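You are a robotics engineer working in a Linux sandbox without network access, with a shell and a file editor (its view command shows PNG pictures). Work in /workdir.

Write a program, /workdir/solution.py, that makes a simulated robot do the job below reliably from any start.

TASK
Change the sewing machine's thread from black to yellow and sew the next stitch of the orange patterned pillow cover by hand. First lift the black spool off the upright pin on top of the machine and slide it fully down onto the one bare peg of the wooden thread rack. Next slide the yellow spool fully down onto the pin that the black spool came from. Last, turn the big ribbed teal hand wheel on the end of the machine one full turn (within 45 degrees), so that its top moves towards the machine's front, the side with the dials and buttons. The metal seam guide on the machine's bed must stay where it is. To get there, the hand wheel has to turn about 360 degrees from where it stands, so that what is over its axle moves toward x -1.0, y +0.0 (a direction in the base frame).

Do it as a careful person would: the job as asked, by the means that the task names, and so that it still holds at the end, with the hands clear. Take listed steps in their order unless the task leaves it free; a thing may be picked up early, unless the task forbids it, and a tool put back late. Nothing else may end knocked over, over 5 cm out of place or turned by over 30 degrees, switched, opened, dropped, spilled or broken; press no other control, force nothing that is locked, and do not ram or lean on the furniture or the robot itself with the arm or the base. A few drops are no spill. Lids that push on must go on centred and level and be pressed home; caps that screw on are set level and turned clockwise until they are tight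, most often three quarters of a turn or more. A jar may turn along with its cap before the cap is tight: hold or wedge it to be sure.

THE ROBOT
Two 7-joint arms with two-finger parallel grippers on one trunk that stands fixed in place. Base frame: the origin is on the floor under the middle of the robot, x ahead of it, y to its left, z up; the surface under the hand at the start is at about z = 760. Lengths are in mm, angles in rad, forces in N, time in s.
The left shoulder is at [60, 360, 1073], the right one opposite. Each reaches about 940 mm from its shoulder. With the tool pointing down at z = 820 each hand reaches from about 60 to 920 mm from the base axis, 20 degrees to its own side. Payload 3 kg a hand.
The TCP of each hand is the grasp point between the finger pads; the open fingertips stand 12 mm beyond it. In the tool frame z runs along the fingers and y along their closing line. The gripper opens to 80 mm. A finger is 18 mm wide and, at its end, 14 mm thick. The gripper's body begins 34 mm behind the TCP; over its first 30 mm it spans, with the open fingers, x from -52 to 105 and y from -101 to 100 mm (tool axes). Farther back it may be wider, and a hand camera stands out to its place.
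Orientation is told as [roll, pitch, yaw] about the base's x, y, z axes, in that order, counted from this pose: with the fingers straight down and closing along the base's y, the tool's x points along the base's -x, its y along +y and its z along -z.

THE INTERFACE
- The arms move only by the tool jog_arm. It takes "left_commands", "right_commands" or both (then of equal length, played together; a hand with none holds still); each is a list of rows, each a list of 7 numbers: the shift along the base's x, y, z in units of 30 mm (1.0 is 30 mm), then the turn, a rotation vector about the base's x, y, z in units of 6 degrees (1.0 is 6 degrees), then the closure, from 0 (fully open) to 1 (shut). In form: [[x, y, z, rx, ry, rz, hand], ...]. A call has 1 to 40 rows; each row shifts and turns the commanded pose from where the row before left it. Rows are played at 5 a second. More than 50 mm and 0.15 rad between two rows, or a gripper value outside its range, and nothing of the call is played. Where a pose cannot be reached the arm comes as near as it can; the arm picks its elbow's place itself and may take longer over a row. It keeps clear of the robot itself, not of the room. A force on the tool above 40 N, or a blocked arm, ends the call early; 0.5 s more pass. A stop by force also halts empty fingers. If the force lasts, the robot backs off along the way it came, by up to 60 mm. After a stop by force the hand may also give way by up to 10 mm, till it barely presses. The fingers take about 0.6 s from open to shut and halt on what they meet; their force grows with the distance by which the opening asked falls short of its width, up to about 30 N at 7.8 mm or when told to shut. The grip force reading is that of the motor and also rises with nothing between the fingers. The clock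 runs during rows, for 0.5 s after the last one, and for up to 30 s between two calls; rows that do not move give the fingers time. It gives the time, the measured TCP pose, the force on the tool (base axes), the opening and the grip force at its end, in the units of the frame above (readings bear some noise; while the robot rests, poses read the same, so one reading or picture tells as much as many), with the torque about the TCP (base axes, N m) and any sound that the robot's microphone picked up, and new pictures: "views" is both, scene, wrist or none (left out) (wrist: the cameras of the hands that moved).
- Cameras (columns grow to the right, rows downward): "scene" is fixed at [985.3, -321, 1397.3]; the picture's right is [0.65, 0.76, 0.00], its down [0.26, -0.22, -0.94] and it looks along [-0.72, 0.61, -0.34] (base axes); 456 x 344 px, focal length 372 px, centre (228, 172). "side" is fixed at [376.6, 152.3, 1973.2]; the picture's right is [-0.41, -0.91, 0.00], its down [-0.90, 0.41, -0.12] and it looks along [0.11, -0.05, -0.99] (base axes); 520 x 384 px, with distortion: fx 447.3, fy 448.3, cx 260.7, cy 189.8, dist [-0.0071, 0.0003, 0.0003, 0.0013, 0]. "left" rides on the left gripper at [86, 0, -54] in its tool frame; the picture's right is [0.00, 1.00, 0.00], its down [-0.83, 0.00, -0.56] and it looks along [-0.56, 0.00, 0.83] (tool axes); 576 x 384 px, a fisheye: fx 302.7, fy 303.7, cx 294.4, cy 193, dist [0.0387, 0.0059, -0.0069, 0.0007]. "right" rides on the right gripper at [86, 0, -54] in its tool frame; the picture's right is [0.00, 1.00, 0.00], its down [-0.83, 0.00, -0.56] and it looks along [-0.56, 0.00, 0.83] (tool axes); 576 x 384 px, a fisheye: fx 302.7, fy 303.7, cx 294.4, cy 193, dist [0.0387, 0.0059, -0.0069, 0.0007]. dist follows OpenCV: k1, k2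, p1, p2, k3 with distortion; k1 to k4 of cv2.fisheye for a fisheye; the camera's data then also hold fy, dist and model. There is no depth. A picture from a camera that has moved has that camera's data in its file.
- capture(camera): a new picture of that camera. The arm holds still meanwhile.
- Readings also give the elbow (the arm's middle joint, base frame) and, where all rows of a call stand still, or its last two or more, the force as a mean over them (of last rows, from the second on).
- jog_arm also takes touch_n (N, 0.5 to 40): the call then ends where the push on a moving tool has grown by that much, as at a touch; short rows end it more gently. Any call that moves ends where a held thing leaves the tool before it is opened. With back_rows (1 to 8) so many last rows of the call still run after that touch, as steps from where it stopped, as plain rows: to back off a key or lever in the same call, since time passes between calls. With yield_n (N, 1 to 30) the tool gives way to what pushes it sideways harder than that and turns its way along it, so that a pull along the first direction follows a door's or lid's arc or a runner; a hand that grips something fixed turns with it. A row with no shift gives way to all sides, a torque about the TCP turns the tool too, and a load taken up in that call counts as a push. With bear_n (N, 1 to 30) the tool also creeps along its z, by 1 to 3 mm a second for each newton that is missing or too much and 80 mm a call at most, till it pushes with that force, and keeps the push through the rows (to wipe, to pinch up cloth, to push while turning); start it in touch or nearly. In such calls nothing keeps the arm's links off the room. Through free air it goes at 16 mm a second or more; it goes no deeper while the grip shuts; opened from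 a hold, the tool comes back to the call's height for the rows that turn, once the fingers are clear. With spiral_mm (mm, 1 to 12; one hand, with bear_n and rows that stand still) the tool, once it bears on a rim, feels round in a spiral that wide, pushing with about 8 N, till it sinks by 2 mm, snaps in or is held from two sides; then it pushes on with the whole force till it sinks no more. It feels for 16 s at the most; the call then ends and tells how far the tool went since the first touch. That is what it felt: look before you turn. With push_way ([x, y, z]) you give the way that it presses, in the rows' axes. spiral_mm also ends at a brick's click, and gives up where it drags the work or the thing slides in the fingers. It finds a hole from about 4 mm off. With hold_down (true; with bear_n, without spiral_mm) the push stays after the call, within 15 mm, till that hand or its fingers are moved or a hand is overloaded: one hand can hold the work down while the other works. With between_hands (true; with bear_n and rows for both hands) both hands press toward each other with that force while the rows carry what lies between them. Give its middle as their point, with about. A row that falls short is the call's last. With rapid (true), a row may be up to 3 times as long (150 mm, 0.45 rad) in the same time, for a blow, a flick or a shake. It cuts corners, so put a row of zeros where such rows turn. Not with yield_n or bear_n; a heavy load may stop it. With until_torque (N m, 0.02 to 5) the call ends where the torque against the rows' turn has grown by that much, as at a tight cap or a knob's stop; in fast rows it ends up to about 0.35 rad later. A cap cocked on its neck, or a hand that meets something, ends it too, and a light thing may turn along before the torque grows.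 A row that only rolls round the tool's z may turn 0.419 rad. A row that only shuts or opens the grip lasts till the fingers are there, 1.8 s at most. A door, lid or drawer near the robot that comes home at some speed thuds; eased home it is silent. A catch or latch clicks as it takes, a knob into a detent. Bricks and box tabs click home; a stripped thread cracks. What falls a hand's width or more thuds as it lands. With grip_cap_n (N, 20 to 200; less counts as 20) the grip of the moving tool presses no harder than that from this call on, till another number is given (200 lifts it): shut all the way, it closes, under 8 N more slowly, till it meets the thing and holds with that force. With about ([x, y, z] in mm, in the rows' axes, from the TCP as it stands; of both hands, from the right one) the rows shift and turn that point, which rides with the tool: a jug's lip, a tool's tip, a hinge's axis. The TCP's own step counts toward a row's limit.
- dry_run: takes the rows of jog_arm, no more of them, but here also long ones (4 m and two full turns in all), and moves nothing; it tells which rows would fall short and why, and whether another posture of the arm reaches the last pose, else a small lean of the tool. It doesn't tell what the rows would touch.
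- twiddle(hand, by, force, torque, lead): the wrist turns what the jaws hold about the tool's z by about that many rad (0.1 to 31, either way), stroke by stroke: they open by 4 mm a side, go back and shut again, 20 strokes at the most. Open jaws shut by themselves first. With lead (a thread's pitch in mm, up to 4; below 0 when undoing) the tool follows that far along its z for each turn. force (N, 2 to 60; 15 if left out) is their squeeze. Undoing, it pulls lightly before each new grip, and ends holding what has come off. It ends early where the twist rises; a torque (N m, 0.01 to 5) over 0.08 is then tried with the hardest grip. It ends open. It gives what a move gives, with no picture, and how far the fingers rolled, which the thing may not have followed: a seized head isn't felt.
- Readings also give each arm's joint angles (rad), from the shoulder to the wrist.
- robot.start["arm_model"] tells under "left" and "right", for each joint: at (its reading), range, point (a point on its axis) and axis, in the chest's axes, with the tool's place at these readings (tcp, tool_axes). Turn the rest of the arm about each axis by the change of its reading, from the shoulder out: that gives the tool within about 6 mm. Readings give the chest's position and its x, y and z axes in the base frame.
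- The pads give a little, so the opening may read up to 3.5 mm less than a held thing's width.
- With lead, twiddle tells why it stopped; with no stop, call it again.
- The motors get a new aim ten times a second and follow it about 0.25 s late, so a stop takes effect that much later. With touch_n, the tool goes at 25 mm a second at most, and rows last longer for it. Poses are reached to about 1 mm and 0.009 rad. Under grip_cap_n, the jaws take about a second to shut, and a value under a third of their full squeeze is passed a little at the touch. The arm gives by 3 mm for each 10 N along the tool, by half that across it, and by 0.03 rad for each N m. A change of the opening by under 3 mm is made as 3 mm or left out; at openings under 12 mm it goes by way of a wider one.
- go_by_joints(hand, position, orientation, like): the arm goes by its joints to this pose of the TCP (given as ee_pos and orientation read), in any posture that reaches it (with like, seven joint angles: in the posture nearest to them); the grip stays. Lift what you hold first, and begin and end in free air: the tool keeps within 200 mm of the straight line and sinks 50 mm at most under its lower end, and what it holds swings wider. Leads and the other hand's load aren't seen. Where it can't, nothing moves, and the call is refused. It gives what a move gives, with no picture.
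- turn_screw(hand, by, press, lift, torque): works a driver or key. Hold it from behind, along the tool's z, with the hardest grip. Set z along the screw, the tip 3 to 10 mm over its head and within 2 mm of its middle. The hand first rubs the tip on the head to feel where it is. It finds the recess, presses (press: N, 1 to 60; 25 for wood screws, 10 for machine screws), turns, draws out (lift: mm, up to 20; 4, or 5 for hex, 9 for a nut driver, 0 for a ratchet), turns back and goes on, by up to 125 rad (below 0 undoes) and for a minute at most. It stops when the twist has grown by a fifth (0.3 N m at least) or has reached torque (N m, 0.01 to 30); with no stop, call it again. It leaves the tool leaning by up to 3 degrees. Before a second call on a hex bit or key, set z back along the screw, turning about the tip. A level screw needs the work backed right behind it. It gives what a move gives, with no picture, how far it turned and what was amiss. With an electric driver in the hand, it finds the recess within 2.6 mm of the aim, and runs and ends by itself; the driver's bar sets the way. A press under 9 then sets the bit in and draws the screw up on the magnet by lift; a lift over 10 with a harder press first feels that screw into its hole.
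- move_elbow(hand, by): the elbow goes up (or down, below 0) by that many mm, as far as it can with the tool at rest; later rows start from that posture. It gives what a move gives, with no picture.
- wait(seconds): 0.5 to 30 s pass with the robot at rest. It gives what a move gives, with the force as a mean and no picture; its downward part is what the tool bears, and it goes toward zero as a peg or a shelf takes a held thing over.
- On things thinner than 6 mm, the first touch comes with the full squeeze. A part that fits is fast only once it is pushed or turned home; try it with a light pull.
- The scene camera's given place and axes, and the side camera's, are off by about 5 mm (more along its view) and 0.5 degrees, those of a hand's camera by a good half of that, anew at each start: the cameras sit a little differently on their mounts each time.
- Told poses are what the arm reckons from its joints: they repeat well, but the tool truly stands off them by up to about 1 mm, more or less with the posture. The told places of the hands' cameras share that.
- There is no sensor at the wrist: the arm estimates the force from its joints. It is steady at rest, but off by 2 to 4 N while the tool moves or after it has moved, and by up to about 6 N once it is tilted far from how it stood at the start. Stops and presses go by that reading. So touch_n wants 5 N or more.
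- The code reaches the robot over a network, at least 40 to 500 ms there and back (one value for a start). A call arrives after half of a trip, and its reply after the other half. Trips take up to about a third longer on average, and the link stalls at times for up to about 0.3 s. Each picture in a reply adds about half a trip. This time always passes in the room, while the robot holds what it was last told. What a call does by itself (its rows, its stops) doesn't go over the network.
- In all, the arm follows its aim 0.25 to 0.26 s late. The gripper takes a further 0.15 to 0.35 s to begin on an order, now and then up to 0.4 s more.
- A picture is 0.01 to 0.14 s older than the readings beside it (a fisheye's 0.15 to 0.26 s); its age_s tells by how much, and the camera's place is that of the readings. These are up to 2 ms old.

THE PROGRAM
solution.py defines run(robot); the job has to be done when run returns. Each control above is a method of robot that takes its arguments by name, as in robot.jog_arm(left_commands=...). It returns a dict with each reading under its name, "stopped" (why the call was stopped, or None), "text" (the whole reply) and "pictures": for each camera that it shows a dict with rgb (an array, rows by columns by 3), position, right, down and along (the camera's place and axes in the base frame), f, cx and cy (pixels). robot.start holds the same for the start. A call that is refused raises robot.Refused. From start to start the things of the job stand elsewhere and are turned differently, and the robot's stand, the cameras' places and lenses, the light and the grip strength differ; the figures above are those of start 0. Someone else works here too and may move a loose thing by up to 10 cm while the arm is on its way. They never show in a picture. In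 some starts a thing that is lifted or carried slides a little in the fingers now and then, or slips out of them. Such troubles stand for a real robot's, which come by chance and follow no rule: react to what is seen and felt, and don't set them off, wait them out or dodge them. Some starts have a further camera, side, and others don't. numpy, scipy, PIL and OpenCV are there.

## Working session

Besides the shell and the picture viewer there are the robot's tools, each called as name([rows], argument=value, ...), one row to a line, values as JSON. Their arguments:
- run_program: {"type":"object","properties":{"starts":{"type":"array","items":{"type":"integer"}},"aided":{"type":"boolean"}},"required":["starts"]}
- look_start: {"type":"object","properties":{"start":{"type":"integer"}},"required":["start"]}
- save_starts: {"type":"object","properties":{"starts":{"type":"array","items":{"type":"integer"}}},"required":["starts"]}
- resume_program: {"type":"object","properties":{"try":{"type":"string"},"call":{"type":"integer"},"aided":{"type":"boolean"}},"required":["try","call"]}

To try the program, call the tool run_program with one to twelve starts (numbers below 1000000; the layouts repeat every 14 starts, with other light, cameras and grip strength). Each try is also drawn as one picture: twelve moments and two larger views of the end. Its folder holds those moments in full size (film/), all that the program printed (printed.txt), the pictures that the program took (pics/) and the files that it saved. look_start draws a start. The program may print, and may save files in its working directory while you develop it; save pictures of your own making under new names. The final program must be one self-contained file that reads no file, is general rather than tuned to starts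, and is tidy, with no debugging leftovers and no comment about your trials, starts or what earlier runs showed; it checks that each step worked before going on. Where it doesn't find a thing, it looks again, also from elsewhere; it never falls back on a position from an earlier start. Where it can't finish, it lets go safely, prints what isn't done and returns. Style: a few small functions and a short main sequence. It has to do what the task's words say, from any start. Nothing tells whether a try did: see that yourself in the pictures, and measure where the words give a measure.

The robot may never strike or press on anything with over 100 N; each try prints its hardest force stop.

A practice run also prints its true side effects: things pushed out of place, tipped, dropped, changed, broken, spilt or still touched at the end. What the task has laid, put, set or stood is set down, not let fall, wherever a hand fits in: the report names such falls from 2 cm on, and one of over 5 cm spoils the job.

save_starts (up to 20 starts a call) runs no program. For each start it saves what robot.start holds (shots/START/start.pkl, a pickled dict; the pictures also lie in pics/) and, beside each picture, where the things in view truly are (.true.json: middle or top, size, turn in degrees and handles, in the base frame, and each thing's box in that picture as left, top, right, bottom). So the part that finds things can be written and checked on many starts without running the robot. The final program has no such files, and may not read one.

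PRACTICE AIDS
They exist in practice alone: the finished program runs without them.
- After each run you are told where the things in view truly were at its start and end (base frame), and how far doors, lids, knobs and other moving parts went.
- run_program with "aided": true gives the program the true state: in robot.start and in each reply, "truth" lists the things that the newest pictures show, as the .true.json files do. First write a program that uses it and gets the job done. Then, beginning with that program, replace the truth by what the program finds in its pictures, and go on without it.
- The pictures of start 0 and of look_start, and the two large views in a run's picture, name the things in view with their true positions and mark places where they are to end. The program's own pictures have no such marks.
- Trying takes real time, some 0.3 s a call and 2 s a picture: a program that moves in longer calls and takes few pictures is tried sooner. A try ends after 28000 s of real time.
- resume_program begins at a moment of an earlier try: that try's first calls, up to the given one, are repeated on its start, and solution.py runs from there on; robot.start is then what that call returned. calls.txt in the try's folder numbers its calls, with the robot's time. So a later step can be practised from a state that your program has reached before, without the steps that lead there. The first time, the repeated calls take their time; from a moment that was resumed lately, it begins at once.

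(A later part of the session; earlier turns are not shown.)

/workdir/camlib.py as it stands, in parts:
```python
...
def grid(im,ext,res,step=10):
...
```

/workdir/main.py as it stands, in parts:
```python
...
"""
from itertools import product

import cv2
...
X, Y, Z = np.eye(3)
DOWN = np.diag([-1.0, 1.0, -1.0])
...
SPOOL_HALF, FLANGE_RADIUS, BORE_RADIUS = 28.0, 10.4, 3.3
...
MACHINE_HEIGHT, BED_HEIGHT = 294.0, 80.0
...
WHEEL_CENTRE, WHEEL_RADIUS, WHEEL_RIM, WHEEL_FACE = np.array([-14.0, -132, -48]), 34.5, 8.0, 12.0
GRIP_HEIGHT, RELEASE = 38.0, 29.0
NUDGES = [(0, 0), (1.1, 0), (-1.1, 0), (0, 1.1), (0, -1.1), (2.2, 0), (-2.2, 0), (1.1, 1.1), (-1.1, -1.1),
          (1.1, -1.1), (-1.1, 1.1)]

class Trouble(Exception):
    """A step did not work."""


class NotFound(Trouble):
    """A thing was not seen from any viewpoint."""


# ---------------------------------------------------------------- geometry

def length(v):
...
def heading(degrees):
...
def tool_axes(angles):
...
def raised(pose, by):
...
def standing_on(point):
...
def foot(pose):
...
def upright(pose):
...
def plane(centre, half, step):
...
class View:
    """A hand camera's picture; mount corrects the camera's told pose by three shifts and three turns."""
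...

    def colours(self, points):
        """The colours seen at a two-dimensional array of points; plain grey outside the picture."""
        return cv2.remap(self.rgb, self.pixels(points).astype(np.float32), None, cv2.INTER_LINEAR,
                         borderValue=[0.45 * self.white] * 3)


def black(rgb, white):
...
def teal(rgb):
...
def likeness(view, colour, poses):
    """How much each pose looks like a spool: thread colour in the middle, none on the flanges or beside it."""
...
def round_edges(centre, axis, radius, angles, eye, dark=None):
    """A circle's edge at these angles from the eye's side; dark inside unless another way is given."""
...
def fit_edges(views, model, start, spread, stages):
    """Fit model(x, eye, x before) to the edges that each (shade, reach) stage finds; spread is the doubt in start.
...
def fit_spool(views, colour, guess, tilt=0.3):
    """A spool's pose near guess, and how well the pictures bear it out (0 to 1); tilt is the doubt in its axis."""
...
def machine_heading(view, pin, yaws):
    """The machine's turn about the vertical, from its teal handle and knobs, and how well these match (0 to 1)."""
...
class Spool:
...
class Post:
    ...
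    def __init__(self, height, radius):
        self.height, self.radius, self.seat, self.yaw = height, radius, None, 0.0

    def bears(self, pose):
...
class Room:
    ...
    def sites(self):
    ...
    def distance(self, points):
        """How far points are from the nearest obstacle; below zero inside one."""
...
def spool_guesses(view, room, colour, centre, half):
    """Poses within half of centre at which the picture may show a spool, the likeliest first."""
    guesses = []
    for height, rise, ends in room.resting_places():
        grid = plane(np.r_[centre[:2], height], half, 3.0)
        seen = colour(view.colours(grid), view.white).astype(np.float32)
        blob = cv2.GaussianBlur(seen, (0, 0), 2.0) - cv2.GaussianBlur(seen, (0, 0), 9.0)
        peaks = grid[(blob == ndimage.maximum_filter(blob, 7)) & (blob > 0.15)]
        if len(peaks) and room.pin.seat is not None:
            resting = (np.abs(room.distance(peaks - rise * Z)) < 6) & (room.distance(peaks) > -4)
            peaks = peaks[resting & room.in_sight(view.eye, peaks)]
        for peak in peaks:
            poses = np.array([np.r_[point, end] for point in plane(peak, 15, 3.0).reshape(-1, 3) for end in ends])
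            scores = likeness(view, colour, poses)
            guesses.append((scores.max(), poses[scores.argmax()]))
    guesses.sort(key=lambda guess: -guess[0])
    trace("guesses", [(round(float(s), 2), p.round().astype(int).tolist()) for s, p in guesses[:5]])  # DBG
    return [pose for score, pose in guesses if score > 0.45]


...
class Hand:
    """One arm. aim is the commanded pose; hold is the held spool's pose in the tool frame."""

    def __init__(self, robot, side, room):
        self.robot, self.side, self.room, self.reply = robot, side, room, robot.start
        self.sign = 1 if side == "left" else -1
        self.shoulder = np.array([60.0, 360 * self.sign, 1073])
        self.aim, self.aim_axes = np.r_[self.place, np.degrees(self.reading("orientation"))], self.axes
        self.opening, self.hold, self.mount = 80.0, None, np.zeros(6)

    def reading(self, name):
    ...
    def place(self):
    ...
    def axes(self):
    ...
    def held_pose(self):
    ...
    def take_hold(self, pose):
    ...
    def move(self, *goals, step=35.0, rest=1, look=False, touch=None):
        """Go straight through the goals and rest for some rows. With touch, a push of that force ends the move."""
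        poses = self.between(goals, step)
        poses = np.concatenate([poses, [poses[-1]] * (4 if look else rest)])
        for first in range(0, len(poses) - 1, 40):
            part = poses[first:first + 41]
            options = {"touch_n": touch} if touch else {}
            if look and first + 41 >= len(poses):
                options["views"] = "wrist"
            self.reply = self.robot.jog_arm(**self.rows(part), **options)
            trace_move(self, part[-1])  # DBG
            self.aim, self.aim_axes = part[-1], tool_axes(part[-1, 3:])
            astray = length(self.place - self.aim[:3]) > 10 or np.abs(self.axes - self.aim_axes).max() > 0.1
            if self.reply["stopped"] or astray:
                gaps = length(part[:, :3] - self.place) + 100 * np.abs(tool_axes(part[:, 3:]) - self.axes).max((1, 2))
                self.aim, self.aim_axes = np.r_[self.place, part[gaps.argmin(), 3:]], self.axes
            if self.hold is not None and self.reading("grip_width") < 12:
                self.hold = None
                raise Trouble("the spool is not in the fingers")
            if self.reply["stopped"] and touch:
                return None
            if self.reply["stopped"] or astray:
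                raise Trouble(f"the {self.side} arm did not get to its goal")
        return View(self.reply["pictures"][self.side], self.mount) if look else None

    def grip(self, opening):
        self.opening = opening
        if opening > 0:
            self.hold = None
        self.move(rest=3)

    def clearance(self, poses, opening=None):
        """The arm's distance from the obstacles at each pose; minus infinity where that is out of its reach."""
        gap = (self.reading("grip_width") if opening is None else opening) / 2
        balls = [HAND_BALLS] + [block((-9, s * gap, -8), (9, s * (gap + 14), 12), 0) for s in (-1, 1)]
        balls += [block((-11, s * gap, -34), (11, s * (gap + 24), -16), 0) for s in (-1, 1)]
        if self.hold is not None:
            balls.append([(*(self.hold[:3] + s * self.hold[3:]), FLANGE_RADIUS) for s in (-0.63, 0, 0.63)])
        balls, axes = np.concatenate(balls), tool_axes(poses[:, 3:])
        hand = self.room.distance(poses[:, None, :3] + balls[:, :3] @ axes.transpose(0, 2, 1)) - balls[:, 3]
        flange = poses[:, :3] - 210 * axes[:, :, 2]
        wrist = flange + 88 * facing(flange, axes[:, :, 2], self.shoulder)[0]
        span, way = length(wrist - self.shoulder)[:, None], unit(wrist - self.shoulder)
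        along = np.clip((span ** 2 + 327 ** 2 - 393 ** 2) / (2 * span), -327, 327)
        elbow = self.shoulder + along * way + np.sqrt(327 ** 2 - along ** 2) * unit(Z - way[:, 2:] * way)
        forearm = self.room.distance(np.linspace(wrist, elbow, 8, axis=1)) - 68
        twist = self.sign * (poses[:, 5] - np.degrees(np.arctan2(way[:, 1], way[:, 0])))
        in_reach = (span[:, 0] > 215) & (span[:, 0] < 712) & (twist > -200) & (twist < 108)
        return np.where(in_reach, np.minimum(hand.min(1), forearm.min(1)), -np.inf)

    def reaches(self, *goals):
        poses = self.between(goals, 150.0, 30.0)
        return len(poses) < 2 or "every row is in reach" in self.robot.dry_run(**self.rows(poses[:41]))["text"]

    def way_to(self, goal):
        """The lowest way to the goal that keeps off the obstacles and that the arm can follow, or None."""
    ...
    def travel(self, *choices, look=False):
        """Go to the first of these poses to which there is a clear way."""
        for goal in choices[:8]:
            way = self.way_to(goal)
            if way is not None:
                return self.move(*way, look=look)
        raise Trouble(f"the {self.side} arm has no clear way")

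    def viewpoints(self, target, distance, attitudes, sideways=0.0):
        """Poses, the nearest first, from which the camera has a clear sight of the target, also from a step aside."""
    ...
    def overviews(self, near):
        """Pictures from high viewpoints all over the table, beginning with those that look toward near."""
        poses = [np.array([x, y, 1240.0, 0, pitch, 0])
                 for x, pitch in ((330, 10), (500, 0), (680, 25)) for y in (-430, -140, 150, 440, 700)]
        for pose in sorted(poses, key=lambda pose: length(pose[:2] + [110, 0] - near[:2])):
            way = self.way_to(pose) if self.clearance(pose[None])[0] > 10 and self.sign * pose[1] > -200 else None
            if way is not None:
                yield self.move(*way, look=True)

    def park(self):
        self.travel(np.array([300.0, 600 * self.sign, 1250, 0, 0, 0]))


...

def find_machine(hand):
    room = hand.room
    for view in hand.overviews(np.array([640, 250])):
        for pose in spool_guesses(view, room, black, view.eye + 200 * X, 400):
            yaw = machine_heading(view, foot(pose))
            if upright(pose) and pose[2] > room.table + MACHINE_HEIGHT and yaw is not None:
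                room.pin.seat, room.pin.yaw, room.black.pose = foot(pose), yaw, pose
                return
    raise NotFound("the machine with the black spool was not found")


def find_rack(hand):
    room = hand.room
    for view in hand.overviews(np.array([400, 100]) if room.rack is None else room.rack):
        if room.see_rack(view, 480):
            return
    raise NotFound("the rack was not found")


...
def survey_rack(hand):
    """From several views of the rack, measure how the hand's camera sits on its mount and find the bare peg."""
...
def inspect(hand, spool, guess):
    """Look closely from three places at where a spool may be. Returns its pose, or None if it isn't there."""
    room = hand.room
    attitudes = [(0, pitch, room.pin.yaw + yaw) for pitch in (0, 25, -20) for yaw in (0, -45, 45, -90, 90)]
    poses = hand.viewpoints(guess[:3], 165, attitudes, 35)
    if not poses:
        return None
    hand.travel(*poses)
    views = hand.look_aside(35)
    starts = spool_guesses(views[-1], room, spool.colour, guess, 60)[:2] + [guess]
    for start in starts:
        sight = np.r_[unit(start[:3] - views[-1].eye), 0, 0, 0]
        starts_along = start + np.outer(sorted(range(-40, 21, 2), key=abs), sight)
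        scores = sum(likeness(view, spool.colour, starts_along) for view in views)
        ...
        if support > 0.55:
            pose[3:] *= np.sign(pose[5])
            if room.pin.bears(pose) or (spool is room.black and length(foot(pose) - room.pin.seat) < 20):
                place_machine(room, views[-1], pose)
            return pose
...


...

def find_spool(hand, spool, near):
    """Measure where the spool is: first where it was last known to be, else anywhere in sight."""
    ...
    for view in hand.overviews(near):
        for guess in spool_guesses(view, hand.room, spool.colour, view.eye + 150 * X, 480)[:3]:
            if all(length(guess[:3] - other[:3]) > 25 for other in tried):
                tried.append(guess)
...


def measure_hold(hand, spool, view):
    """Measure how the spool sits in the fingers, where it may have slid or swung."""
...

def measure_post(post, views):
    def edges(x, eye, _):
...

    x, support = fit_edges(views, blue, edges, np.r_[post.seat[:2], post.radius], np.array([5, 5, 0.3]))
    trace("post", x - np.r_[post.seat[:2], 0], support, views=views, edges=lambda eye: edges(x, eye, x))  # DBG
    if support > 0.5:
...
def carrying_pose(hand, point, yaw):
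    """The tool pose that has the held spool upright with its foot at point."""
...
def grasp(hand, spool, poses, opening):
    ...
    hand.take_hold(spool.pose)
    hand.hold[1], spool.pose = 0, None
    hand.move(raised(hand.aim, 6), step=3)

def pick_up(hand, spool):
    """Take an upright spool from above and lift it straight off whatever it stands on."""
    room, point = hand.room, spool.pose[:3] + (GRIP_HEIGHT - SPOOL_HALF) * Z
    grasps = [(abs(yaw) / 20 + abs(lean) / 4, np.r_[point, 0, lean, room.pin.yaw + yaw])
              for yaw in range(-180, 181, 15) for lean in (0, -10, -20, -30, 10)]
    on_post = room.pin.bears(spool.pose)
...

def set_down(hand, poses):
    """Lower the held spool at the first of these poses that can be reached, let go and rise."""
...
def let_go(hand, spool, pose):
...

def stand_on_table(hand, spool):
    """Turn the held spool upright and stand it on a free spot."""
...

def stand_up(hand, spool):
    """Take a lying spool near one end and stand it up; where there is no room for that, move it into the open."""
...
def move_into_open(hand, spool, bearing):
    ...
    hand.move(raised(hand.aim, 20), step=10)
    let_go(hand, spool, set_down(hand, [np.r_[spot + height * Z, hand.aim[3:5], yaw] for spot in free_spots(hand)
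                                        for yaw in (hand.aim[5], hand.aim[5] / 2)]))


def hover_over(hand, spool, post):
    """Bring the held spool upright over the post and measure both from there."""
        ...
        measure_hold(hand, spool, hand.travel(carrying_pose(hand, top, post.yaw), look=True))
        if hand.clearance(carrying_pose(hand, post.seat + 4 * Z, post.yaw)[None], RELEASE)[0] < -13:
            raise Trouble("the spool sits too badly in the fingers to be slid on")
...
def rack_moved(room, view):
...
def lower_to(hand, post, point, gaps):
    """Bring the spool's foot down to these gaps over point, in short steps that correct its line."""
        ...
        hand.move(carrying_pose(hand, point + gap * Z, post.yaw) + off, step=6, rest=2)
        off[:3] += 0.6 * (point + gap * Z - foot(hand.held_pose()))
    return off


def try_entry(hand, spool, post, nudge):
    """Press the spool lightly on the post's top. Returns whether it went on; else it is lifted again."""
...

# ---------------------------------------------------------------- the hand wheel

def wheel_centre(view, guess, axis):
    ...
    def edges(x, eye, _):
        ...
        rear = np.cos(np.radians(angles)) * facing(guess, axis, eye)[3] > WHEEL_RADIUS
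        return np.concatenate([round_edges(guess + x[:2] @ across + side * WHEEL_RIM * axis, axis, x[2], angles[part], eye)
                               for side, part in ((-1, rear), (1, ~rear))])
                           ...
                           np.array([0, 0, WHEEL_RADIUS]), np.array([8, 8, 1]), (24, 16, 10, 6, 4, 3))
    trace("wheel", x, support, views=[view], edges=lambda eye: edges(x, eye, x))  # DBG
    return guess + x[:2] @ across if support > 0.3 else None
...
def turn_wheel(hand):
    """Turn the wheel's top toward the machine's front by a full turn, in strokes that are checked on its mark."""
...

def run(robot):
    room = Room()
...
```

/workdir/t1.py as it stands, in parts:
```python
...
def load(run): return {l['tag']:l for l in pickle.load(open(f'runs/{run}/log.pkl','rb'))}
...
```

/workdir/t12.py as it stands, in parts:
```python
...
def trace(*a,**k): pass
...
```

View /workdir/runs/006_start4/film.png

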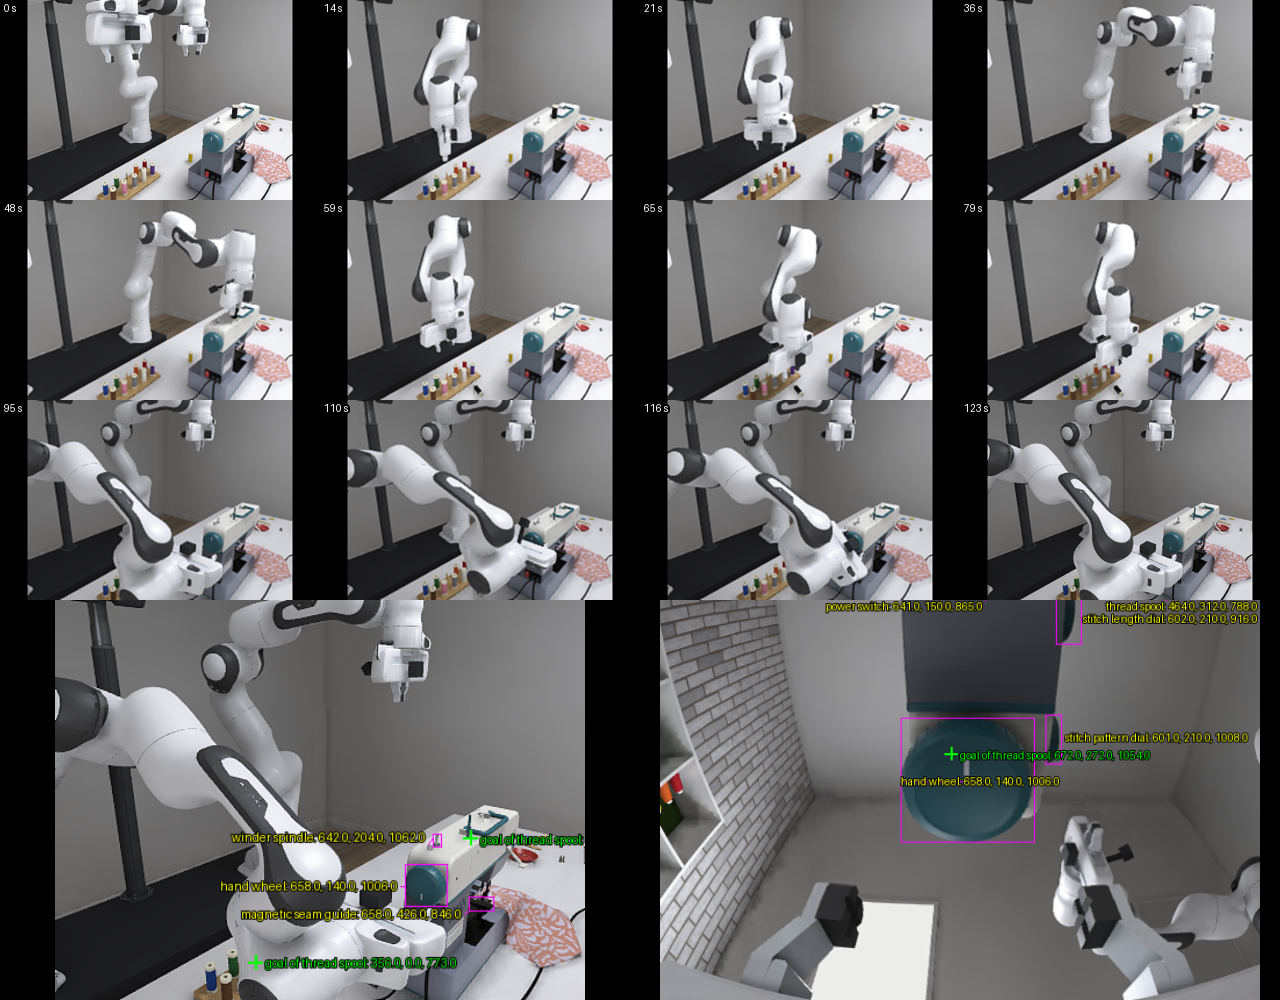

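```bash
cd /workdir && python - <<'EOF'
s=open('main.py').read()
def rep(a,b,n=1):
    global s
    assert s.count(a)>=1,a
    if n==1: assert s.count(a)==1,(s.count(a),a)
    s=s.replace(a,b)
def between(a,b,new):
    global s
    i=s.index(a); j=s.index(b,i); s=s[:i]+new+s[j:]
rep('from itertools import product\n','from contextlib import suppress\nfrom itertools import chain, product\n')
between('NUDGES =','\n\nclass Trouble','')
between('class Trouble','# ---------------------------------------------------------------- geometry','''class Trouble(Exception):
    """A step did not work and may be tried again."""


class Hopeless(Exception):
    """The job cannot be finished."""


''')
rep('NotFound','Hopeless',0)
rep('''        self.height, self.radius, self.seat, self.yaw = height, radius, None, 0.0
''','''        self.height, self.radius, self.seat, self.yaw, self.doubt = height, radius, None, 0.0, 20.0
''')
rep('''        peaks = grid[(blob == ndimage.maximum_filter(blob, 7)) & (blob > 0.15)]
''','''        peaks = grid[(blob == ndimage.maximum_filter(blob, 7)) & (blob > 0.15)]
        peaks = peaks[~view.on_fingers(peaks)]
''')
rep('''    def colours(self, points):''','''    def on_fingers(self, points):
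        """Whether the hand's own dark finger pads may cover these points."""
        q = (points - self.eye) @ self.axes.T
        return (q[:, 1] > 0.3 * q[:, 2]) & (np.abs(q[:, 0]) > 0.12 * q[:, 2])

    def colours(self, points):''')
# hand
rep('''    """One arm. aim is the commanded pose; hold is the held spool's pose in the tool frame."""''',
    '''    """One arm. aim is the commanded pose; hold is the pose in the tool frame of the spool that it holds."""''')
rep('''        self.opening, self.hold, self.mount = 80.0, None, np.zeros(6)
''','''        self.opening, self.spool, self.hold, self.mount, self.bumps = 80.0, None, None, np.zeros(6), 0
''')
between('''            astray = length(self.place''','''    def grip(self, opening)''','''            if self.reply["stopped"]:
                gaps = length(part[:, :3] - self.place) + 100 * np.abs(tool_axes(part[:, 3:]) - self.axes).max((1, 2))
                self.aim, self.aim_axes = np.r_[self.place, part[gaps.argmin(), 3:]], self.axes
            if self.hold is not None and self.reading("grip_width") < 12:
                self.hold = None
                raise Trouble("the spool is not in the fingers")
            if self.reply["stopped"] and touch:
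                return None
            if self.reply["stopped"] or self.astray():
                self.bumps += 1
                raise (Trouble if self.bumps < 5 else Hopeless)(f"the {self.side} arm did not get to its goal")
        return self.view() if look else None

    def astray(self):
        return length(self.place - self.aim[:3]) > 15 or np.abs(self.axes - self.aim_axes).max() > 0.1

    def view(self):
        return View(self.reply["pictures"][self.side], self.mount)

''')
rep('''        """The arm's distance from the obstacles at each pose; minus infinity where that is out of its reach."""''',
    '''        """The arm's distance from the obstacles at each pose, as it is or empty with that opening.

        Minus infinity stands for a pose out of its reach."""''')
rep('''        if self.hold is not None:
            balls.append''','''        if self.hold is not None and opening is None:
            balls.append''')
rep('''            if way is not None:
                return self.move(*way, look=look)
        raise Trouble''','''            if way is not None:
                self.move(*way)
                self.aim = np.r_[self.place, goal[3:]]
                return self.move(goal, look=look)
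        raise Trouble''')
rep('''        """Go to the first of these poses to which there is a clear way."""''','''        """Go to the first of these poses to which there is a clear way, and make up for any drift."""''')
between('''            way = self.way_to(pose) if self.clearance''','''    def park''','''            if self.sign * pose[1] > -200 and self.clearance(pose[None])[0] > 10 and self.way_to(pose):
                yield self.travel(pose, look=True)

''')
between('def find_machine','def find_rack','''def find_machine(hand):
    room = hand.room
    for view in chain([hand.view()], hand.overviews(np.array([640, 250]))):
        for pose in spool_guesses(view, room, black, view.eye + 200 * X, 400):
            yaw, match = machine_heading(view, foot(pose), np.arange(-180, 180, 0.25))
            if upright(pose) and pose[2] > room.table + MACHINE_HEIGHT and match > 0.55:
                room.pin.seat, room.pin.yaw, room.black.pose = foot(pose), yaw, pose
                return
    raise Hopeless("the machine with the black spool was not found")


''')
between('''            pose[3:] *= np.sign(pose[5])
            if room.pin.bears''','def find_spool','''            if upright(pose) or upright(-pose):
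                pose[3:] = SPOOL_HALF * Z
                refine_machine(room.pin, views[-1], foot(pose))
            return pose
    return None


def refine_machine(pin, view, point):
    """Refine the machine's place from the foot of a spool, if that stands on its pin."""
    if length(point - pin.seat) < pin.doubt:
        yaw, match = machine_heading(view, point, pin.yaw + np.arange(-10, 10, 0.25))
        pin.seat, pin.yaw, pin.doubt = point, yaw if match > 0.4 else pin.yaw, 3.0


''')
between('def measure_hold','def measure_post','''def swung_holds(hand, view):
    """The poses, at any angle between the finger pads, that look most like the held spool."""
    upper, holds = np.degrees(np.arctan2(hand.hold[3], -hand.hold[5])), []
    for tilt, along, across in product(np.radians(upper + np.arange(-84, 85, 6)), range(-38, 20, 2), range(-12, 13, 3)):
        axis = np.array([np.sin(tilt), 0, -np.cos(tilt)])
        holds.append((along * axis + across * np.cross(axis, Y), SPOOL_HALF * axis))
    poses = (np.array(holds) @ hand.axes.T).reshape(-1, 6) + np.r_[hand.place, 0, 0, 0]
    scores = likeness(view, hand.spool.colour, poses)
    for _ in range(8):
        best = poses[scores.argmax()]
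        scores[length(poses - best) < 7] = -1
        yield best


def measure_hold(hand, view):
    """Measure how the spool sits in the fingers: most likely as before, else slid down, least likely swung."""
    def best_fit(guesses, tilt):
        return max((fit_spool([view], hand.spool.colour, guess, tilt) for guess in guesses), key=lambda fit: fit[1])

    pose, support = best_fit([hand.held_pose()], 0.3)
    if support < 0.85:
        slid = best_fit([raised(hand.held_pose(), -by) for by in range(-6, 34, 3)], 0.3)
        pose, support = slid if slid[1] > support + 0.05 else (pose, support)
    if support < 0.55:
        swung = best_fit(swung_holds(hand, view), 3)
        pose, support = swung if swung[1] > support + 0.25 else (pose, support)
    if support < 0.3:
        raise Trouble("the spool's seat in the fingers could not be made out")
    hand.take_hold(pose)
    trace("HOLD", hand.hold, support)  # DBG


''')
rep('''    x, support = fit_edges(views, blue, edges, np.r_[post.seat[:2], post.radius], np.array([5, 5, 0.3]))
''','''    x, support = fit_edges(views, edges, np.r_[post.seat[:2], post.radius], np.array([10, 10, 1]),
                           [(blue, reach) for reach in (6, 4, 2.5, 1.5)])
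''')
rep('measure_hold(hand, spool, ','measure_hold(hand, ',0)
rep('''    hand.hold[1], spool.pose = 0, None
''','''    hand.spool, hand.hold[1], spool.pose = spool, 0, None
''')
rep('''    grasps = [(abs(yaw) / 20 + abs(lean) / 4, np.r_[point, 0, lean, room.pin.yaw + yaw])
              for yaw in range(-180, 181, 15) for lean in (0, -10, -20, -30, 10)]''','''    grasps = [(abs(yaw) / 20 + abs(lean) / 2, np.r_[point, 0, lean, room.pin.yaw + yaw])
              for yaw in range(-180, 181, 15) for lean in (0, -5, -10, -20, -30, 10)]''')
between('def set_down','def stand_up','''def go_over(hand, poses):
    """Carry the spool to above the first of these poses that has room and can be reached. Returns that pose."""
    poses = np.array(poses)
    clear = np.minimum(hand.clearance(raised(poses, 6), 60), hand.clearance(raised(poses, 45))) > 0
    hand.travel(*[raised(pose, 45) for pose in poses[clear]])
    return raised(hand.aim, -45)


def set_down(hand, pose):
    """Lower the spool to the pose or till it touches, let go and rise."""
    hand.move(raised(pose, 8), step=10)
    hand.move(raised(pose, -0.5), step=2, touch=12)
    hand.spool.pose = hand.held_pose()
    hand.grip(min(hand.reading("grip_width") + 24, 80))
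    hand.move(raised(hand.aim, 70), step=12)


def stand_on_table(hand):
    """Turn the held spool upright and stand it on a free spot."""
    choices = [(abs(yaw - hand.aim[5]) + length(spot - hand.place), spot, yaw)
               for spot in free_spots(hand) for yaw in hand.sign * np.arange(-180, 91, 30)]
    choices.sort(key=lambda choice: choice[0])
    pose = go_over(hand, [carrying_pose(hand, spot, yaw) for _, spot, yaw in choices])
    spot, view = pose[:3] + tool_axes(pose[3:]) @ foot(hand.hold), hand.move(look=True)
    with suppress(Trouble):
        measure_hold(hand, view)
    set_down(hand, carrying_pose(hand, spot, pose[5]))


''')
rep('stand_on_table(hand, spool)','stand_on_table(hand)',0)
rep('''    let_go(hand, spool, set_down(hand, [np.r_[spot + height * Z, hand.aim[3:5], yaw] for spot in free_spots(hand)
                                        for yaw in (hand.aim[5], hand.aim[5] / 2)]))''','''    set_down(hand, go_over(hand, [np.r_[spot + height * Z, hand.aim[3:5], yaw] for spot in free_spots(hand)
                                  for yaw in (hand.aim[5], hand.aim[5] / 2)]))''')
rep('hover_over(hand, spool, post)','hover_over(hand, post)',0)
rep('RELEASE)[0] < -13:','RELEASE)[0] < -2:')
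between('def try_entry','# ---------------------------------------------------------------- the hand wheel','''def press_on(hand, post):
    """Press the spool lightly down from just over the post's top. Returns whether it went on."""
    slack = hand.place[2] - hand.aim[2]
    for push in (6, 4):
        hand.move(raised(hand.aim, -push), step=1.5, rest=2)
        trace("lag", hand.place[2] - hand.aim[2] - slack)  # DBG
        if hand.place[2] - hand.aim[2] - slack > 1.5:
            return False
    measure_hold(hand, hand.move(look=True))
    off = foot(hand.held_pose()) - post.seat
    return length(off[:2]) < 3.5 and off[2] < post.height - 5


def find_entry(hand, post):
    """Try the spool on the post's top, each time at the likeliest offset that is left, until it goes on."""
    offsets = plane(np.zeros(3), 4, 0.2)
    chance = (1 + length(offsets) ** 2) ** -2
    for _ in range(20):
        tip, nudge = post.seat + post.height * Z, offsets.reshape(-1, 3)[ndimage.gaussian_filter(chance, 2).argmax()]
        view = hand.move(carrying_pose(hand, tip + nudge + 12 * Z, post.yaw), step=8, look=True)
        if post is hand.room.peg and rack_moved(hand.room, view):
            hand.move(raised(hand.aim, 40), step=10)
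            hover_over(hand, post)
            continue
        measure_hold(hand, view)
        lower_to(hand, post, tip + nudge, (10, 8, 6, 4, 2))
        tried = (foot(hand.held_pose()) - tip) * [1, 1, 0]
        trace("ENTRY", nudge, foot(hand.held_pose()) - tip)  # DBG
        if press_on(hand, post):
            return
        hand.move(raised(hand.aim, 16), step=5)
        chance *= 1 - 0.8 * np.exp(-(length(offsets - tried) / 0.7) ** 4)
    raise Trouble(f"the {hand.spool.name} did not go on")


def slide_on(hand, post):
    """Slide the held spool fully down the post, and let go only once it is seen to be down."""
    hover_over(hand, post)
    find_entry(hand, post)
    for _ in range(5):
        gap = foot(hand.held_pose())[2] - post.seat[2]
        hand.move(raised(hand.aim, -gap - 1.5), step=4, touch=12)
        measure_hold(hand, hand.move(look=True))
        trace("SEAT", foot(hand.held_pose()) - post.seat)  # DBG
        if post.bears(hand.held_pose()):
            hand.spool.pose = standing_on(post.seat)
            hand.grip(RELEASE)
            hand.move(raised(hand.aim, 60), step=12)
            return
    raise Trouble(f"the {hand.spool.name} did not slide fully down")


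def free_hand(hand):
    """After a failed step: rise, and stand a spool that is still held on the table."""
    for _ in range(3):
        with suppress(Trouble):
            if hand.hold is None:
                hand.grip(max(hand.opening, 44))
            hand.move(raised(hand.aim, 60), step=10)
            if hand.hold is not None:
                stand_on_table(hand)
            return
    raise Hopeless("the hand could not be freed")


def put_on(hand, spool, post):
    """Get the spool onto the post from wherever it is or gets to, until it is seen to sit there."""
    near = hand.room.pin.seat - heading(hand.room.pin.yaw) @ [200, 0, 0]
    for _ in range(16):
        try:
            find_spool(hand, spool, near)
            if post.bears(spool.pose):
                return
            if upright(spool.pose):
                pick_up(hand, spool)
                slide_on(hand, post)
            else:
                stand_up(hand, spool)
        except Trouble as trouble:
            print(f"Trying again: {trouble}.")
            trace("TROUBLE", trouble)  # DBG
            near = hand.place
            free_hand(hand)
    raise Hopeless(f"the {spool.name} could not be put on")


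''')
rep('''        off[:3] += 0.6 * (point + gap * Z - foot(hand.held_pose()))
    return off
''','''        off[:3] += 0.6 * (point + gap * Z - foot(hand.held_pose()))
''')
between('''        return np.concatenate([round_edges(guess + x[:2]''','''    trace("wheel"''','''        middle = guess + x[:2] @ across
        return np.concatenate([round_edges(middle + side * WHEEL_RIM * axis, axis, x[2], angles[part], eye)
                               for side, part in ((-1, rear), (1, ~rear))])

    def shade(rgb, _):
        return 60 - 150 * np.clip(teal(rgb), 0, 0.4)

    x, support = fit_edges([view], edges, np.array([0, 0, WHEEL_RADIUS]), np.array([20, 20, 2]),
                           [(shade, reach) for reach in (24, 16, 10, 6, 4, 3)])
''')
i=s.index('def run(robot)')
s=s[:i]+'''def withdraw(hand):
    """Put down what the hand still holds and take it clear of the work."""
    try:
        if hand.opening == 0:
            free_hand(hand)
        hand.park()
    except (Trouble, Hopeless, hand.robot.Refused) as trouble:
        print(f"Could not withdraw: {trouble}.")


def run(robot):
    room = Room()
    left, right = Hand(robot, "left", room), Hand(robot, "right", room)
    to_do = ["black spool onto the rack", "yellow spool onto the machine", "one turn of the hand wheel"]
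    try:
        right.park()
        find_machine(left)
        survey_rack(left)
        put_on(left, room.black, room.peg)
        to_do.pop(0)
        put_on(left, room.yellow, room.pin)
        to_do.pop(0)
        left.park()
        turn_wheel(right)
        to_do.pop(0)
    except (Trouble, Hopeless, robot.Refused) as trouble:
        print(f"Stopped: {trouble}.")
    withdraw(left)
    withdraw(right)
    print("Not done: " + "; ".join(to_do) + "." if to_do else "Done.")
'''
open('main.py','w').write(s)
EOF
python -c "
import ast;ast.parse(open('/workdir/main.py').read())" && python -m pyflakes main.py 2>/dev/null | grep -v trace; cat t9.py
```

```text
import pickle,json,glob,time
from dv import *
src=open('main.py').read(); exec(src)
np.set_printoptions(precision=2,suppress=True,linewidth=200)
ims=[]
def trace(*a,views=None,edges=None):
    print('    ',*a)
    if views:
        for v in views: ims.append(overlay(v.rgb,v.pixels(edges(v.eye)[:,0]),1,30))
for s in (1,2,4,7):
    L=pickle.load(open(f'runs/006_start{s}/log.pkl','rb'))
    T=json.load(open(f'shots/{s}/pics/000_left.true.json'))['things']
    pin=np.array([t['top'] for t in T if t['name']=='spool pin'][0])
    W=[l for l in L if l['tag'].startswith('w90')]
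    views=[View(l['pic'],np.zeros(6)) for l in W][::2]
    seen=[wheel_centre(v,pin+WHEEL_CENTRE+[2,0,-2],-Y) for v in views]
    print(s,np.mean(seen,0)-pin-WHEEL_CENTRE, mark_angle(views[1],seen[1],-Y))
```

```bash
cd /workdir && python - <<'EOF'
s=open('main.py').read()
s=s.replace('''        peaks = peaks[~view.on_fingers(peaks)]
''','')
a=s.index('    def on_fingers'); b=s.index('    def colours')
s=s[:a]+'''    def behind_fingers(self, point):
        """Whether the hand's own dark finger pads may cover the point."""
        right, down, along = self.axes @ (point - self.eye)
        return down > 0.26 * along and abs(right) > 0.12 * along

'''+s[b:]
s=s.replace('''        for guess in spool_guesses(view, hand.room, spool.colour, view.eye + 150 * X, 480)[:3]:
''','''        guesses = spool_guesses(view, hand.room, spool.colour, view.eye + 150 * X, 480)
        for guess in [guess for guess in guesses if not view.behind_fingers(guess[:3])][:3]:
''')
open('main.py','w').write(s)
EOF
python t9.py | grep -v "^    "; grep -n "post\|centre\|wheel" runs/008_start10[12]/out.txt
cat > t13.py <<'EOF'
import sys,pickle,itertools,time
src=open('main.py').read(); exec(src)
np.set_printoptions(precision=2,suppress=True,linewidth=220)
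S=[]
def trace(*a,**k):
    if a[0]=='HOLD': S.append(a[2])
D=pickle.load(open('held.pkl','rb'))
TILT={('103',2):-10,('105',2):-10,('109',2):0}
class H(Hand):
    def __init__(s,l,hold,col): s.l=l; s.hold=hold; s.spool=Spool('x',col)
    place=property(lambda s:s.l['p']); axes=property(lambda s:s.l['R'])
for key,grp in itertools.groupby(D,lambda d:(d['run'],d['g'])):
    grp=list(grp); grp=grp[::max(1,len(grp)//4)][:5]; E=[]; S.clear(); t=time.time()
    for d in grp:
        l=d['l']; v=View(l['pic'],l['mount']); h=d['ref'].copy()
        if key in TILT: a=np.radians(TILT[key]); h[3:]=28*np.array([np.sin(a),0,-np.cos(a)])
        for sl in (0,5,14):
            hand=H(l,h+np.r_[sl*Z@l['R'],0,0,0],globals()[d['col']])
            try: measure_hold(hand,v); E.append(foot(hand.hold)-foot(h))
            except Trouble: E.append([99,99,99])
    E=np.array(E); print(key,d['col'],len(E),'med',np.median(E,0),'maxdev',np.abs(E-np.median(E,0)).max(0),'sup %.2f'%min(S),'%.1fs'%((time.time()-t)/len(E)),flush=True)
EOF
timeout 570 python t13.py
```

```text
1 [-0.83  0.   -0.04] 359.0
2 [-0.51  0.    0.08] 359.0
4 [ 0.51  0.   -0.33] 0.0
7 [-0.32  0.   -0.67] 359.0
runs/008_start101/out.txt:76:    post [-0.38 -0.16  2.27] 1.00 fit#5
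runs/008_start101/out.txt:132:    post [-0.58  0.08  2.35] 1.00 fit#14
runs/008_start101/out.txt:168:    wheel [ 0.55  1.4  34.78] 0.61 fit#19
runs/008_start101/out.txt:169:    wheel [-2.17 -2.56 35.23] 0.63 fit#20
runs/008_start101/out.txt:171:    centre [ 707.85  190.92 1005.93]
runs/008_start102/out.txt:44:    post [-1.57 -0.21  2.23] 1.00 fit#5
runs/008_start102/out.txt:100:    post [-0.26 -0.02  2.38] 1.00 fit#14
runs/008_start102/out.txt:136:    wheel [ 4.82 -0.67 35.14] 0.68 fit#19
runs/008_start102/out.txt:137:    wheel [-1.46 -1.19 35.67] 0.63 fit#20
runs/008_start102/out.txt:139:    centre [ 656.7   140.65 1004.99]
('rt0', 1) black 15 med [-0.17  0.54 -0.38] maxdev [0.34 0.44 0.26] sup 0.94 1.7s
('rt0', 2) yellow 12 med [ 0.59  0.24 -0.02] maxdev [0.17 0.28 0.22] sup 0.81 2.4s
('101', 1) black 15 med [ 0.35  0.63 -0.21] maxdev [0.51 0.22 0.34] sup 0.96 1.7s
('101', 2) yellow 12 med [ 0.36  0.77 -0.06] maxdev [0.1  0.13 0.2 ] sup 0.88 1.1s
('102', 1) black 15 med [ 0.05  0.32 -0.39] maxdev [0.52 0.43 0.21] sup 0.96 1.7s
('102', 2) yellow 12 med [0.22 0.16 0.16] maxdev [0.11 0.21 0.15] sup 0.89 0.9s
('103', 1) black 15 med [-0.47  0.53 -0.33] maxdev [0.16 0.28 0.24] sup 0.92 1.7s
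('103', 2) yellow 15 med [ 0.28  0.72 -1.34] maxdev [0.41 0.57 0.43] sup 0.61 2.4s
('103', 3) yellow 12 med [-0.5   0.49 -0.51] maxdev [0.19 0.14 0.37] sup 0.88 0.9s
('105', 1) black 15 med [ 0.14  0.07 -0.18] maxdev [0.38 0.31 0.13] sup 0.99 1.7s
('105', 2) yellow 15 med [0.8  0.11 1.75] maxdev [0.11 0.47 0.1 ] sup 0.67 1.8s
('105', 3) yellow 12 med [ 1.24  0.07 -0.78] maxdev [0.12 0.2  0.15] sup 0.80 2.4s
('107', 1) black 15 med [-0.35  0.6  -0.04] maxdev [0.29 0.13 0.16] sup 0.75 2.5s
('107', 2) yellow 12 med [ 0.69  0.77 -0.7 ] maxdev [0.12 0.13 0.29] sup 0.74 2.4s
('108', 1) black 15 med [-0.01  0.28 -0.2 ] maxdev [0.22 0.19 0.27] sup 0.95 1.8s
('108', 2) yellow 15 med [ 0.66  0.2  -0.13] maxdev [0.33 0.22 0.27] sup 0.84 1.2s
('109', 1) black 15 med [ 0.12  0.52 -0.12] maxdev [0.61 0.16 0.22] sup 0.70 2.6s
('109', 2) yellow 15 med [ 0.27  0.68 -3.2 ] maxdev [0.29 0.3  0.31] sup 0.65 2.4s
('109', 3) yellow 12 med [ 0.61  0.42 -0.56] maxdev [0.15 0.31 0.13] sup 0.74 2.4s
('110', 1) black 15 med [0.17 0.52 0.  ] maxdev [0.4  0.16 0.4 ] sup 0.94 1.8s
('110', 2) yellow 12 med [0.24 0.38 0.32] maxdev [0.4 0.3 0.2] sup 0.82 2.1s
```

```bash
cd /workdir && cat > t14.py <<'EOF'
import sys,time
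src=open('main.py').read(); exec(src)
np.set_printoptions(precision=0,suppress=True,linewidth=220)
def trace(*a,**k): pass
def trace_move(*a): pass
def measure_hold(*a): pass
class R:
    class Refused(Exception): pass
    def __init__(s,p):
        s.p=np.array(p,float); s.R=DOWN.copy(); s.w=80; s.n=0; s.start=s.rep()
    def rep(s): return dict(left_ee_pos=s.p.copy(),left_orientation=Rotation.from_matrix(s.R@DOWN).as_euler('xyz'),left_grip_width=s.w,stopped=None,pictures={})
    def dry_run(s,**k): return dict(text='every row is in reach')
    def jog_arm(s,left_commands,**k):
        for r in np.array(left_commands):
            s.p+=30*r[:3]; s.R=Rotation.from_rotvec(6*r[3:6],degrees=True).as_matrix()@s.R; s.w=max(21,80*(1-r[6])); s.n+=1
        return s.rep()
Hand.view=lambda s:None
rng=np.random.default_rng(int(sys.argv[1])); 
_m=move_into_open
def move_into_open(*a):
    global how; how='open'; _m(*a)
for k in range(int(sys.argv[2])):
    room=Room(); pin=np.array([rng.choice([622,672,722]),rng.choice([222,272,322]),1054.]); room.pin.seat=pin
    room.rack=np.r_[pin[:2]+[-292,-272],830]; room.bare_site=2; room.peg.seat=room.sites()[2]-56*Z
    while 1:
        floor=rng.choice([760,760,760,760,840,1054,774]); c=np.r_[pin[:2]+[rng.uniform(-420,80),rng.uniform(-450,300)],floor+10.4]; a=rng.uniform(0,180)
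        end=28*heading(a)@X; P=c+np.outer([-.63,0,.63],end)
        if room.distance(P).min()>10.3 and abs(room.distance(c-10.4*Z))<.1: break
    rb=R([450,200,1240]); hand=Hand(rb,'left',room); sp=room.black; sp.pose=np.r_[c,end]; how='up'; t=time.time()
    try: stand_up(hand,sp); res='ok %s'%(sp.pose-np.r_[pin[:2],0,0,0,0])
    except Trouble as e: res='FAIL %s held=%s'%(e,hand.hold is not None)
    print(pin[:2],c-np.r_[pin[:2],0],'%3.0f'%a,how,res,rb.n,'%.0fs'%(time.time()-t),flush=True)
EOF
timeout 550 python t14.py 0 50
```

```text
[722. 272.] [-400. -438.  770.] 146 up ok [-300.  -60.  788.    0.   -0.   28.] 99 1s
[622. 272.] [ -12. -448.  770.] 154 up ok [-240.  -60.  788.   -0.    0.   28.] 120 1s
[722. 272.] [ -55. -318.  770.] 155 up ok [-240.  -60.  788.   -0.    0.   28.] 109 1s
[622. 272.] [-209. -429.  770.]  22 up ok [-270.   20.  788.    0.   -0.   28.] 100 1s
[622. 222.] [-96.  12. 850.]  69 open FAIL the left arm has no clear way held=False 3 2s
[672. 322.] [  47. -182.  770.] 103 open FAIL the left arm has no clear way held=False 3 3s
[622. 222.] [ -26. -270.  770.] 158 open FAIL the left arm has no clear way held=True 44 7s
[722. 222.] [ -55.  246. 1064.] 174 up ok [-300.  260.  788.   -0.   -0.   28.] 87 0s
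[722. 222.] [ 71. 268. 770.]  27 open FAIL the left arm has no clear way held=False 3 2s
[722. 272.] [-151. -118.  770.] 168 up ok [-300.  -60.  788.   -0.    0.   28.] 89 5s
[722. 222.] [-212.  172.  770.]   2 up ok [-240.  180.  788.   -0.   -0.   28.] 93 1s
[622. 272.] [ -94. -245.  770.] 126 up ok [-270.   20.  788.    0.   -0.   28.] 140 1s
[622. 272.] [-205.  -83.  770.] 176 open ok [-240.  -20.  770.  -28.    2.    0.] 62 2s
[672. 322.] [ -46.  196. 1064.]  44 up ok [-240.  220.  788.    0.    0.   28.] 87 0s
[672. 222.] [ -63. -325.  770.]  71 open ok [-240.  -20.  770.    9.   27.    0.] 93 2s
[722. 322.] [-134. -445.  770.] 139 open ok [-240.  -60.  770.  -21.   18.    0.] 78 2s
[722. 322.] [ -83. -211.  770.] 128 open ok [-236.  -59.  770.   -9.   26.    0.] 70 2s
[622. 222.] [-166.  142.  770.]  17 up FAIL the left arm has no clear way held=True 37 5s
[622. 272.] [-329.  272.  770.] 144 open ok [-303.  262.  770.  -23.   16.    0.] 63 2s
[672. 272.] [ 77. 136. 770.]  87 open FAIL the left arm has no clear way held=False 3 2s
[622. 222.] [  19. -385.  770.] 128 up ok [-300.   20.  788.    0.   -0.   28.] 104 1s
[622. 322.] [   6. -346.  770.] 127 up ok [-300.   20.  788.    0.   -0.   28.] 101 1s
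[622. 322.] [-182.  198.  770.] 126 open ok [-236.  221.  770.  -17.   23.    0.] 63 2s
[722. 322.] [-383.  -93.  770.]  77 open ok [-300.  -20.  770.    6.   27.    0.] 66 2s
[672. 272.] [-127. -358.  770.] 168 up ok [-270.   20.  788.    0.   -0.   28.] 107 2s
[622. 322.] [-178.  224.  770.]  15 up ok [-300.  260.  788.    0.    0.   28.] 88 1s
[672. 222.] [-255.  258.  770.]  36 up ok [-240.  260.  788.    0.   -0.   28.] 86 1s
[672. 222.] [-408. -327.  770.] 159 up ok [-300.  -60.  788.    0.   -0.   28.] 97 0s
[622. 322.] [-309.  -32.  770.]   2 up ok [-300.   20.  788.    0.   -0.   28.] 121 2s
[672. 222.] [-297.  -19.  770.]  71 up ok [-300.   20.  788.   -0.   -0.   28.] 83 0s
[622. 272.] [  68. -369.  770.]  81 open FAIL the left arm has no clear way held=True 42 7s
[622. 272.] [-304.  112.  770.] 116 open ok [-303.   98.  770.  -12.   25.    0.] 61 2s
[622. 322.] [-244.  -60.  770.]  77 up ok [-270.   20.  788.   -0.   -0.   28.] 83 0s
[622. 322.] [-323.  259.  770.]  29 up ok [-300.  260.  788.    0.    0.   28.] 114 4s
[672. 322.] [-224. -100.  770.] 148 open ok [-240.  -60.  770.  -24.   15.    0.] 66 2s
[722. 222.] [  -9. -316.  770.] 135 up ok [-300.   20.  788.   -0.   -0.   28.] 104 1s
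[722. 322.] [-207. -152.  770.]  36 open ok [-273.  -62.  770.   28.    5.   -0.] 62 3s
[672. 322.] [-288.  173.  770.]  31 up ok [-240.  180.  788.   -0.   -0.   28.] 87 0s
[722. 272.] [-104. -183.  770.]  95 open FAIL the left arm has no clear way held=True 51 6s
[722. 322.] [ -31. -322.  770.] 104 up FAIL the left arm has no clear way held=True 44 6s
[672. 272.] [ -40. -368.  770.] 112 up ok [-300.   20.  788.    0.   -0.   28.] 99 1s
[722. 222.] [ 66.  53. 770.]  96 open FAIL the left arm has no clear way held=False 3 2s
[622. 222.] [-236.  -18.  770.] 101 up ok [-240.   60.  788.    0.   -0.   28.] 84 0s
[622. 322.] [-396. -301.  770.] 115 open ok [-237.  222.  770.  -12.   25.   -0.] 95 2s
[622. 322.] [  -9. -151.  770.]  53 open FAIL the left arm has no clear way held=False 3 2s
[622. 222.] [-268.  -41.  770.] 110 open ok [-270.  -20.  770.  -10.   26.    0.] 59 2s
[672. 272.] [   2. -389.  770.] 158 up ok [-240.  -60.  788.    0.   -0.   28.] 124 1s
[672. 322.] [-414.  -88.  770.]  33 open ok [-302.  -57.  770.   24.   15.    0.] 67 2s
[622. 322.] [-348. -440.  770.]  78 open ok [-302.  -57.  770.  -18.   22.   -0.] 82 3s
[622. 322.] [-258.   88.  770.]  87 up ok [-270.  100.  788.   -0.   -0.   28.] 87 1s
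```

```bash
cd /workdir && cat > t15.py <<'EOF'
import sys
src=open('t14.py').read().split("for k in range(int(sys.argv[2]))")[0]; exec(src)
_w=Hand.way_to
def way_to(s,goal):
    w=_w(s,goal); print('   way',s.aim,goal,s.clearance(np.array([s.aim,goal])),None if w is None else len(w)); return w
Hand.way_to=way_to
for px,py,x,y,a in [(622,222,-26,-270,158),(622,222,-166,142,17),(722,272,-104,-183,95),(722,322,-31,-322,104)]:
    room=Room(); pin=np.array([px,py,1054.]); room.pin.seat=pin
    room.rack=np.r_[pin[:2]+[-292,-272],830]; room.bare_site=2; room.peg.seat=room.sites()[2]-56*Z
    c=np.r_[pin[:2]+[x,y],770.4]; end=28*heading(a)@X
    rb=R([450,200,1240]); hand=Hand(rb,'left',room); sp=room.black; sp.pose=np.r_[c,end]
    try: stand_up(hand,sp); print('ok')
    except Trouble as e: print(e)
EOF
python t15.py 0 | awk '!seen[$0]++' | grep -v "1240.*None" | cut -c1-140 | tail -70
```

```text
   way [ 450.  200. 1240.    0.    0.    0.] [596. -48. 838.   0.   0. -22.] [196.  17.] 2
   way [596. -48. 804.   0.   0. -22.] [382. 202. 823.   0.   0. -22.] [17. 36.] None
   way [596. -48. 804.   0.   0. -22.] [382. 202. 823.   0.   0. -11.] [17. 38.] None
   way [596. -48. 804.   0.   0. -22.] [352. 202. 823.   0.   0. -22.] [17. 36.] None
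   way [596. -48. 804.   0.   0. -22.] [352. 202. 823.   0.   0. -11.] [17. 35.] None
   way [596. -48. 804.   0.   0. -22.] [382. 242. 823.   0.   0. -22.] [17. 45.] None
   way [596. -48. 804.   0.   0. -22.] [382. 242. 823.   0.   0. -11.] [17. 45.] None
   way [596. -48. 804.   0.   0. -22.] [322. 202. 823.   0.   0. -22.] [17. 36.] None
   way [596. -48. 804.   0.   0. -22.] [322. 202. 823.   0.   0. -11.] [17. 36.] None
the left arm has no clear way
   way [ 450.  200. 1240.    0.    0.    0.] [439. 359. 836.   0. -20.  17.] [196.  33.] 1
   way [ 450.  200. 1240.    0.    0.    0.] [439. 359. 836.   0. -20.  17.] [196.  34.] 1
   way [439. 359. 812.   0. -20.  17.] [382. 368. 851.   0.  70.  90.] [16.  9.] None
   way [439. 359. 812.   0. -20.  17.] [382. 328. 851.   0.  70.  90.] [16.  9.] None
   way [439. 359. 812.   0. -20.  17.] [382. 408. 851.   0.  70.  90.] [16.  9.] None
   way [439. 359. 812.   0. -20.  17.] [327. 445. 851.   0.  70.  30.] [16.  5.] None
   way [439. 359. 812.   0. -20.  17.] [325. 367. 851.   0.  70.  60.] [16. 34.] None
   way [439. 359. 812.   0. -20.  17.] [352. 368. 851.   0.  70.  90.] [16. 39.] None
   way [439. 359. 812.   0. -20.  17.] [325. 327. 851.   0.  70.  60.] [16. 34.] None
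   way [439. 359. 812.   0. -20.  17.] [325. 407. 851.   0.  70.  60.] [16. 34.] None
   way [ 450.  200. 1240.    0.    0.    0.] [619.  83. 839.   0.  35. -85.] [265.  16.] 2
   way [619.  83. 805.   0.  35. -85.] [482. 252. 824.   0.  35. -85.] [16.  6.] None
   way [619.  83. 805.   0.  35. -85.] [452. 252. 824.   0.  35. -85.] [16. 36.] None
   way [619.  83. 805.   0.  35. -85.] [452. 252. 824.   0.  35. -42.] [16. 28.] None
   way [619.  83. 805.   0.  35. -85.] [482. 292. 824.   0.  35. -85.] [16.  6.] None
   way [619.  83. 805.   0.  35. -85.] [422. 252. 824.   0.  35. -85.] [16. 44.] None
   way [619.  83. 805.   0.  35. -85.] [422. 252. 824.   0.  35. -42.] [16. 28.] None
   way [619.  83. 805.   0.  35. -85.] [452. 292. 824.   0.  35. -85.] [16. 36.] None
   way [619.  83. 805.   0.  35. -85.] [452. 292. 824.   0.  35. -42.] [16. 26.] None
   way [ 450.  200. 1240.    0.    0.    0.] [687.  17. 836.   0. -20. -76.] [265.  24.] 2
   way [687.  17. 812.   0. -20. -76.] [482. 376. 851.  -0.  70. -90.] [18.  9.] None
   way [687.  17. 812.   0. -20. -76.] [425. 337. 851.  -0.  70. -60.] [18.  9.] None
   way [687.  17. 812.   0. -20. -76.] [ 449.  337.  851.   -0.   70. -120.] [18.  9.] None
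   way [687.  17. 812.   0. -20. -76.] [ 476.  302.  851.   -0.   70. -180.] [18. 30.] None
   way [687.  17. 812.   0. -20. -76.] [ 477.  339.  851.   -0.   70. -150.] [18. 40.] None
   way [687.  17. 812.   0. -20. -76.] [ 479.  377.  851.   -0.   70. -120.] [18. 45.] None
   way [687.  17. 812.   0. -20. -76.] [ 419.  337.  851.   -0.   70. -120.] [18.  9.] None
   way [687.  17. 812.   0. -20. -76.] [425. 377. 851.  -0.  70. -60.] [18. 34.] None
```

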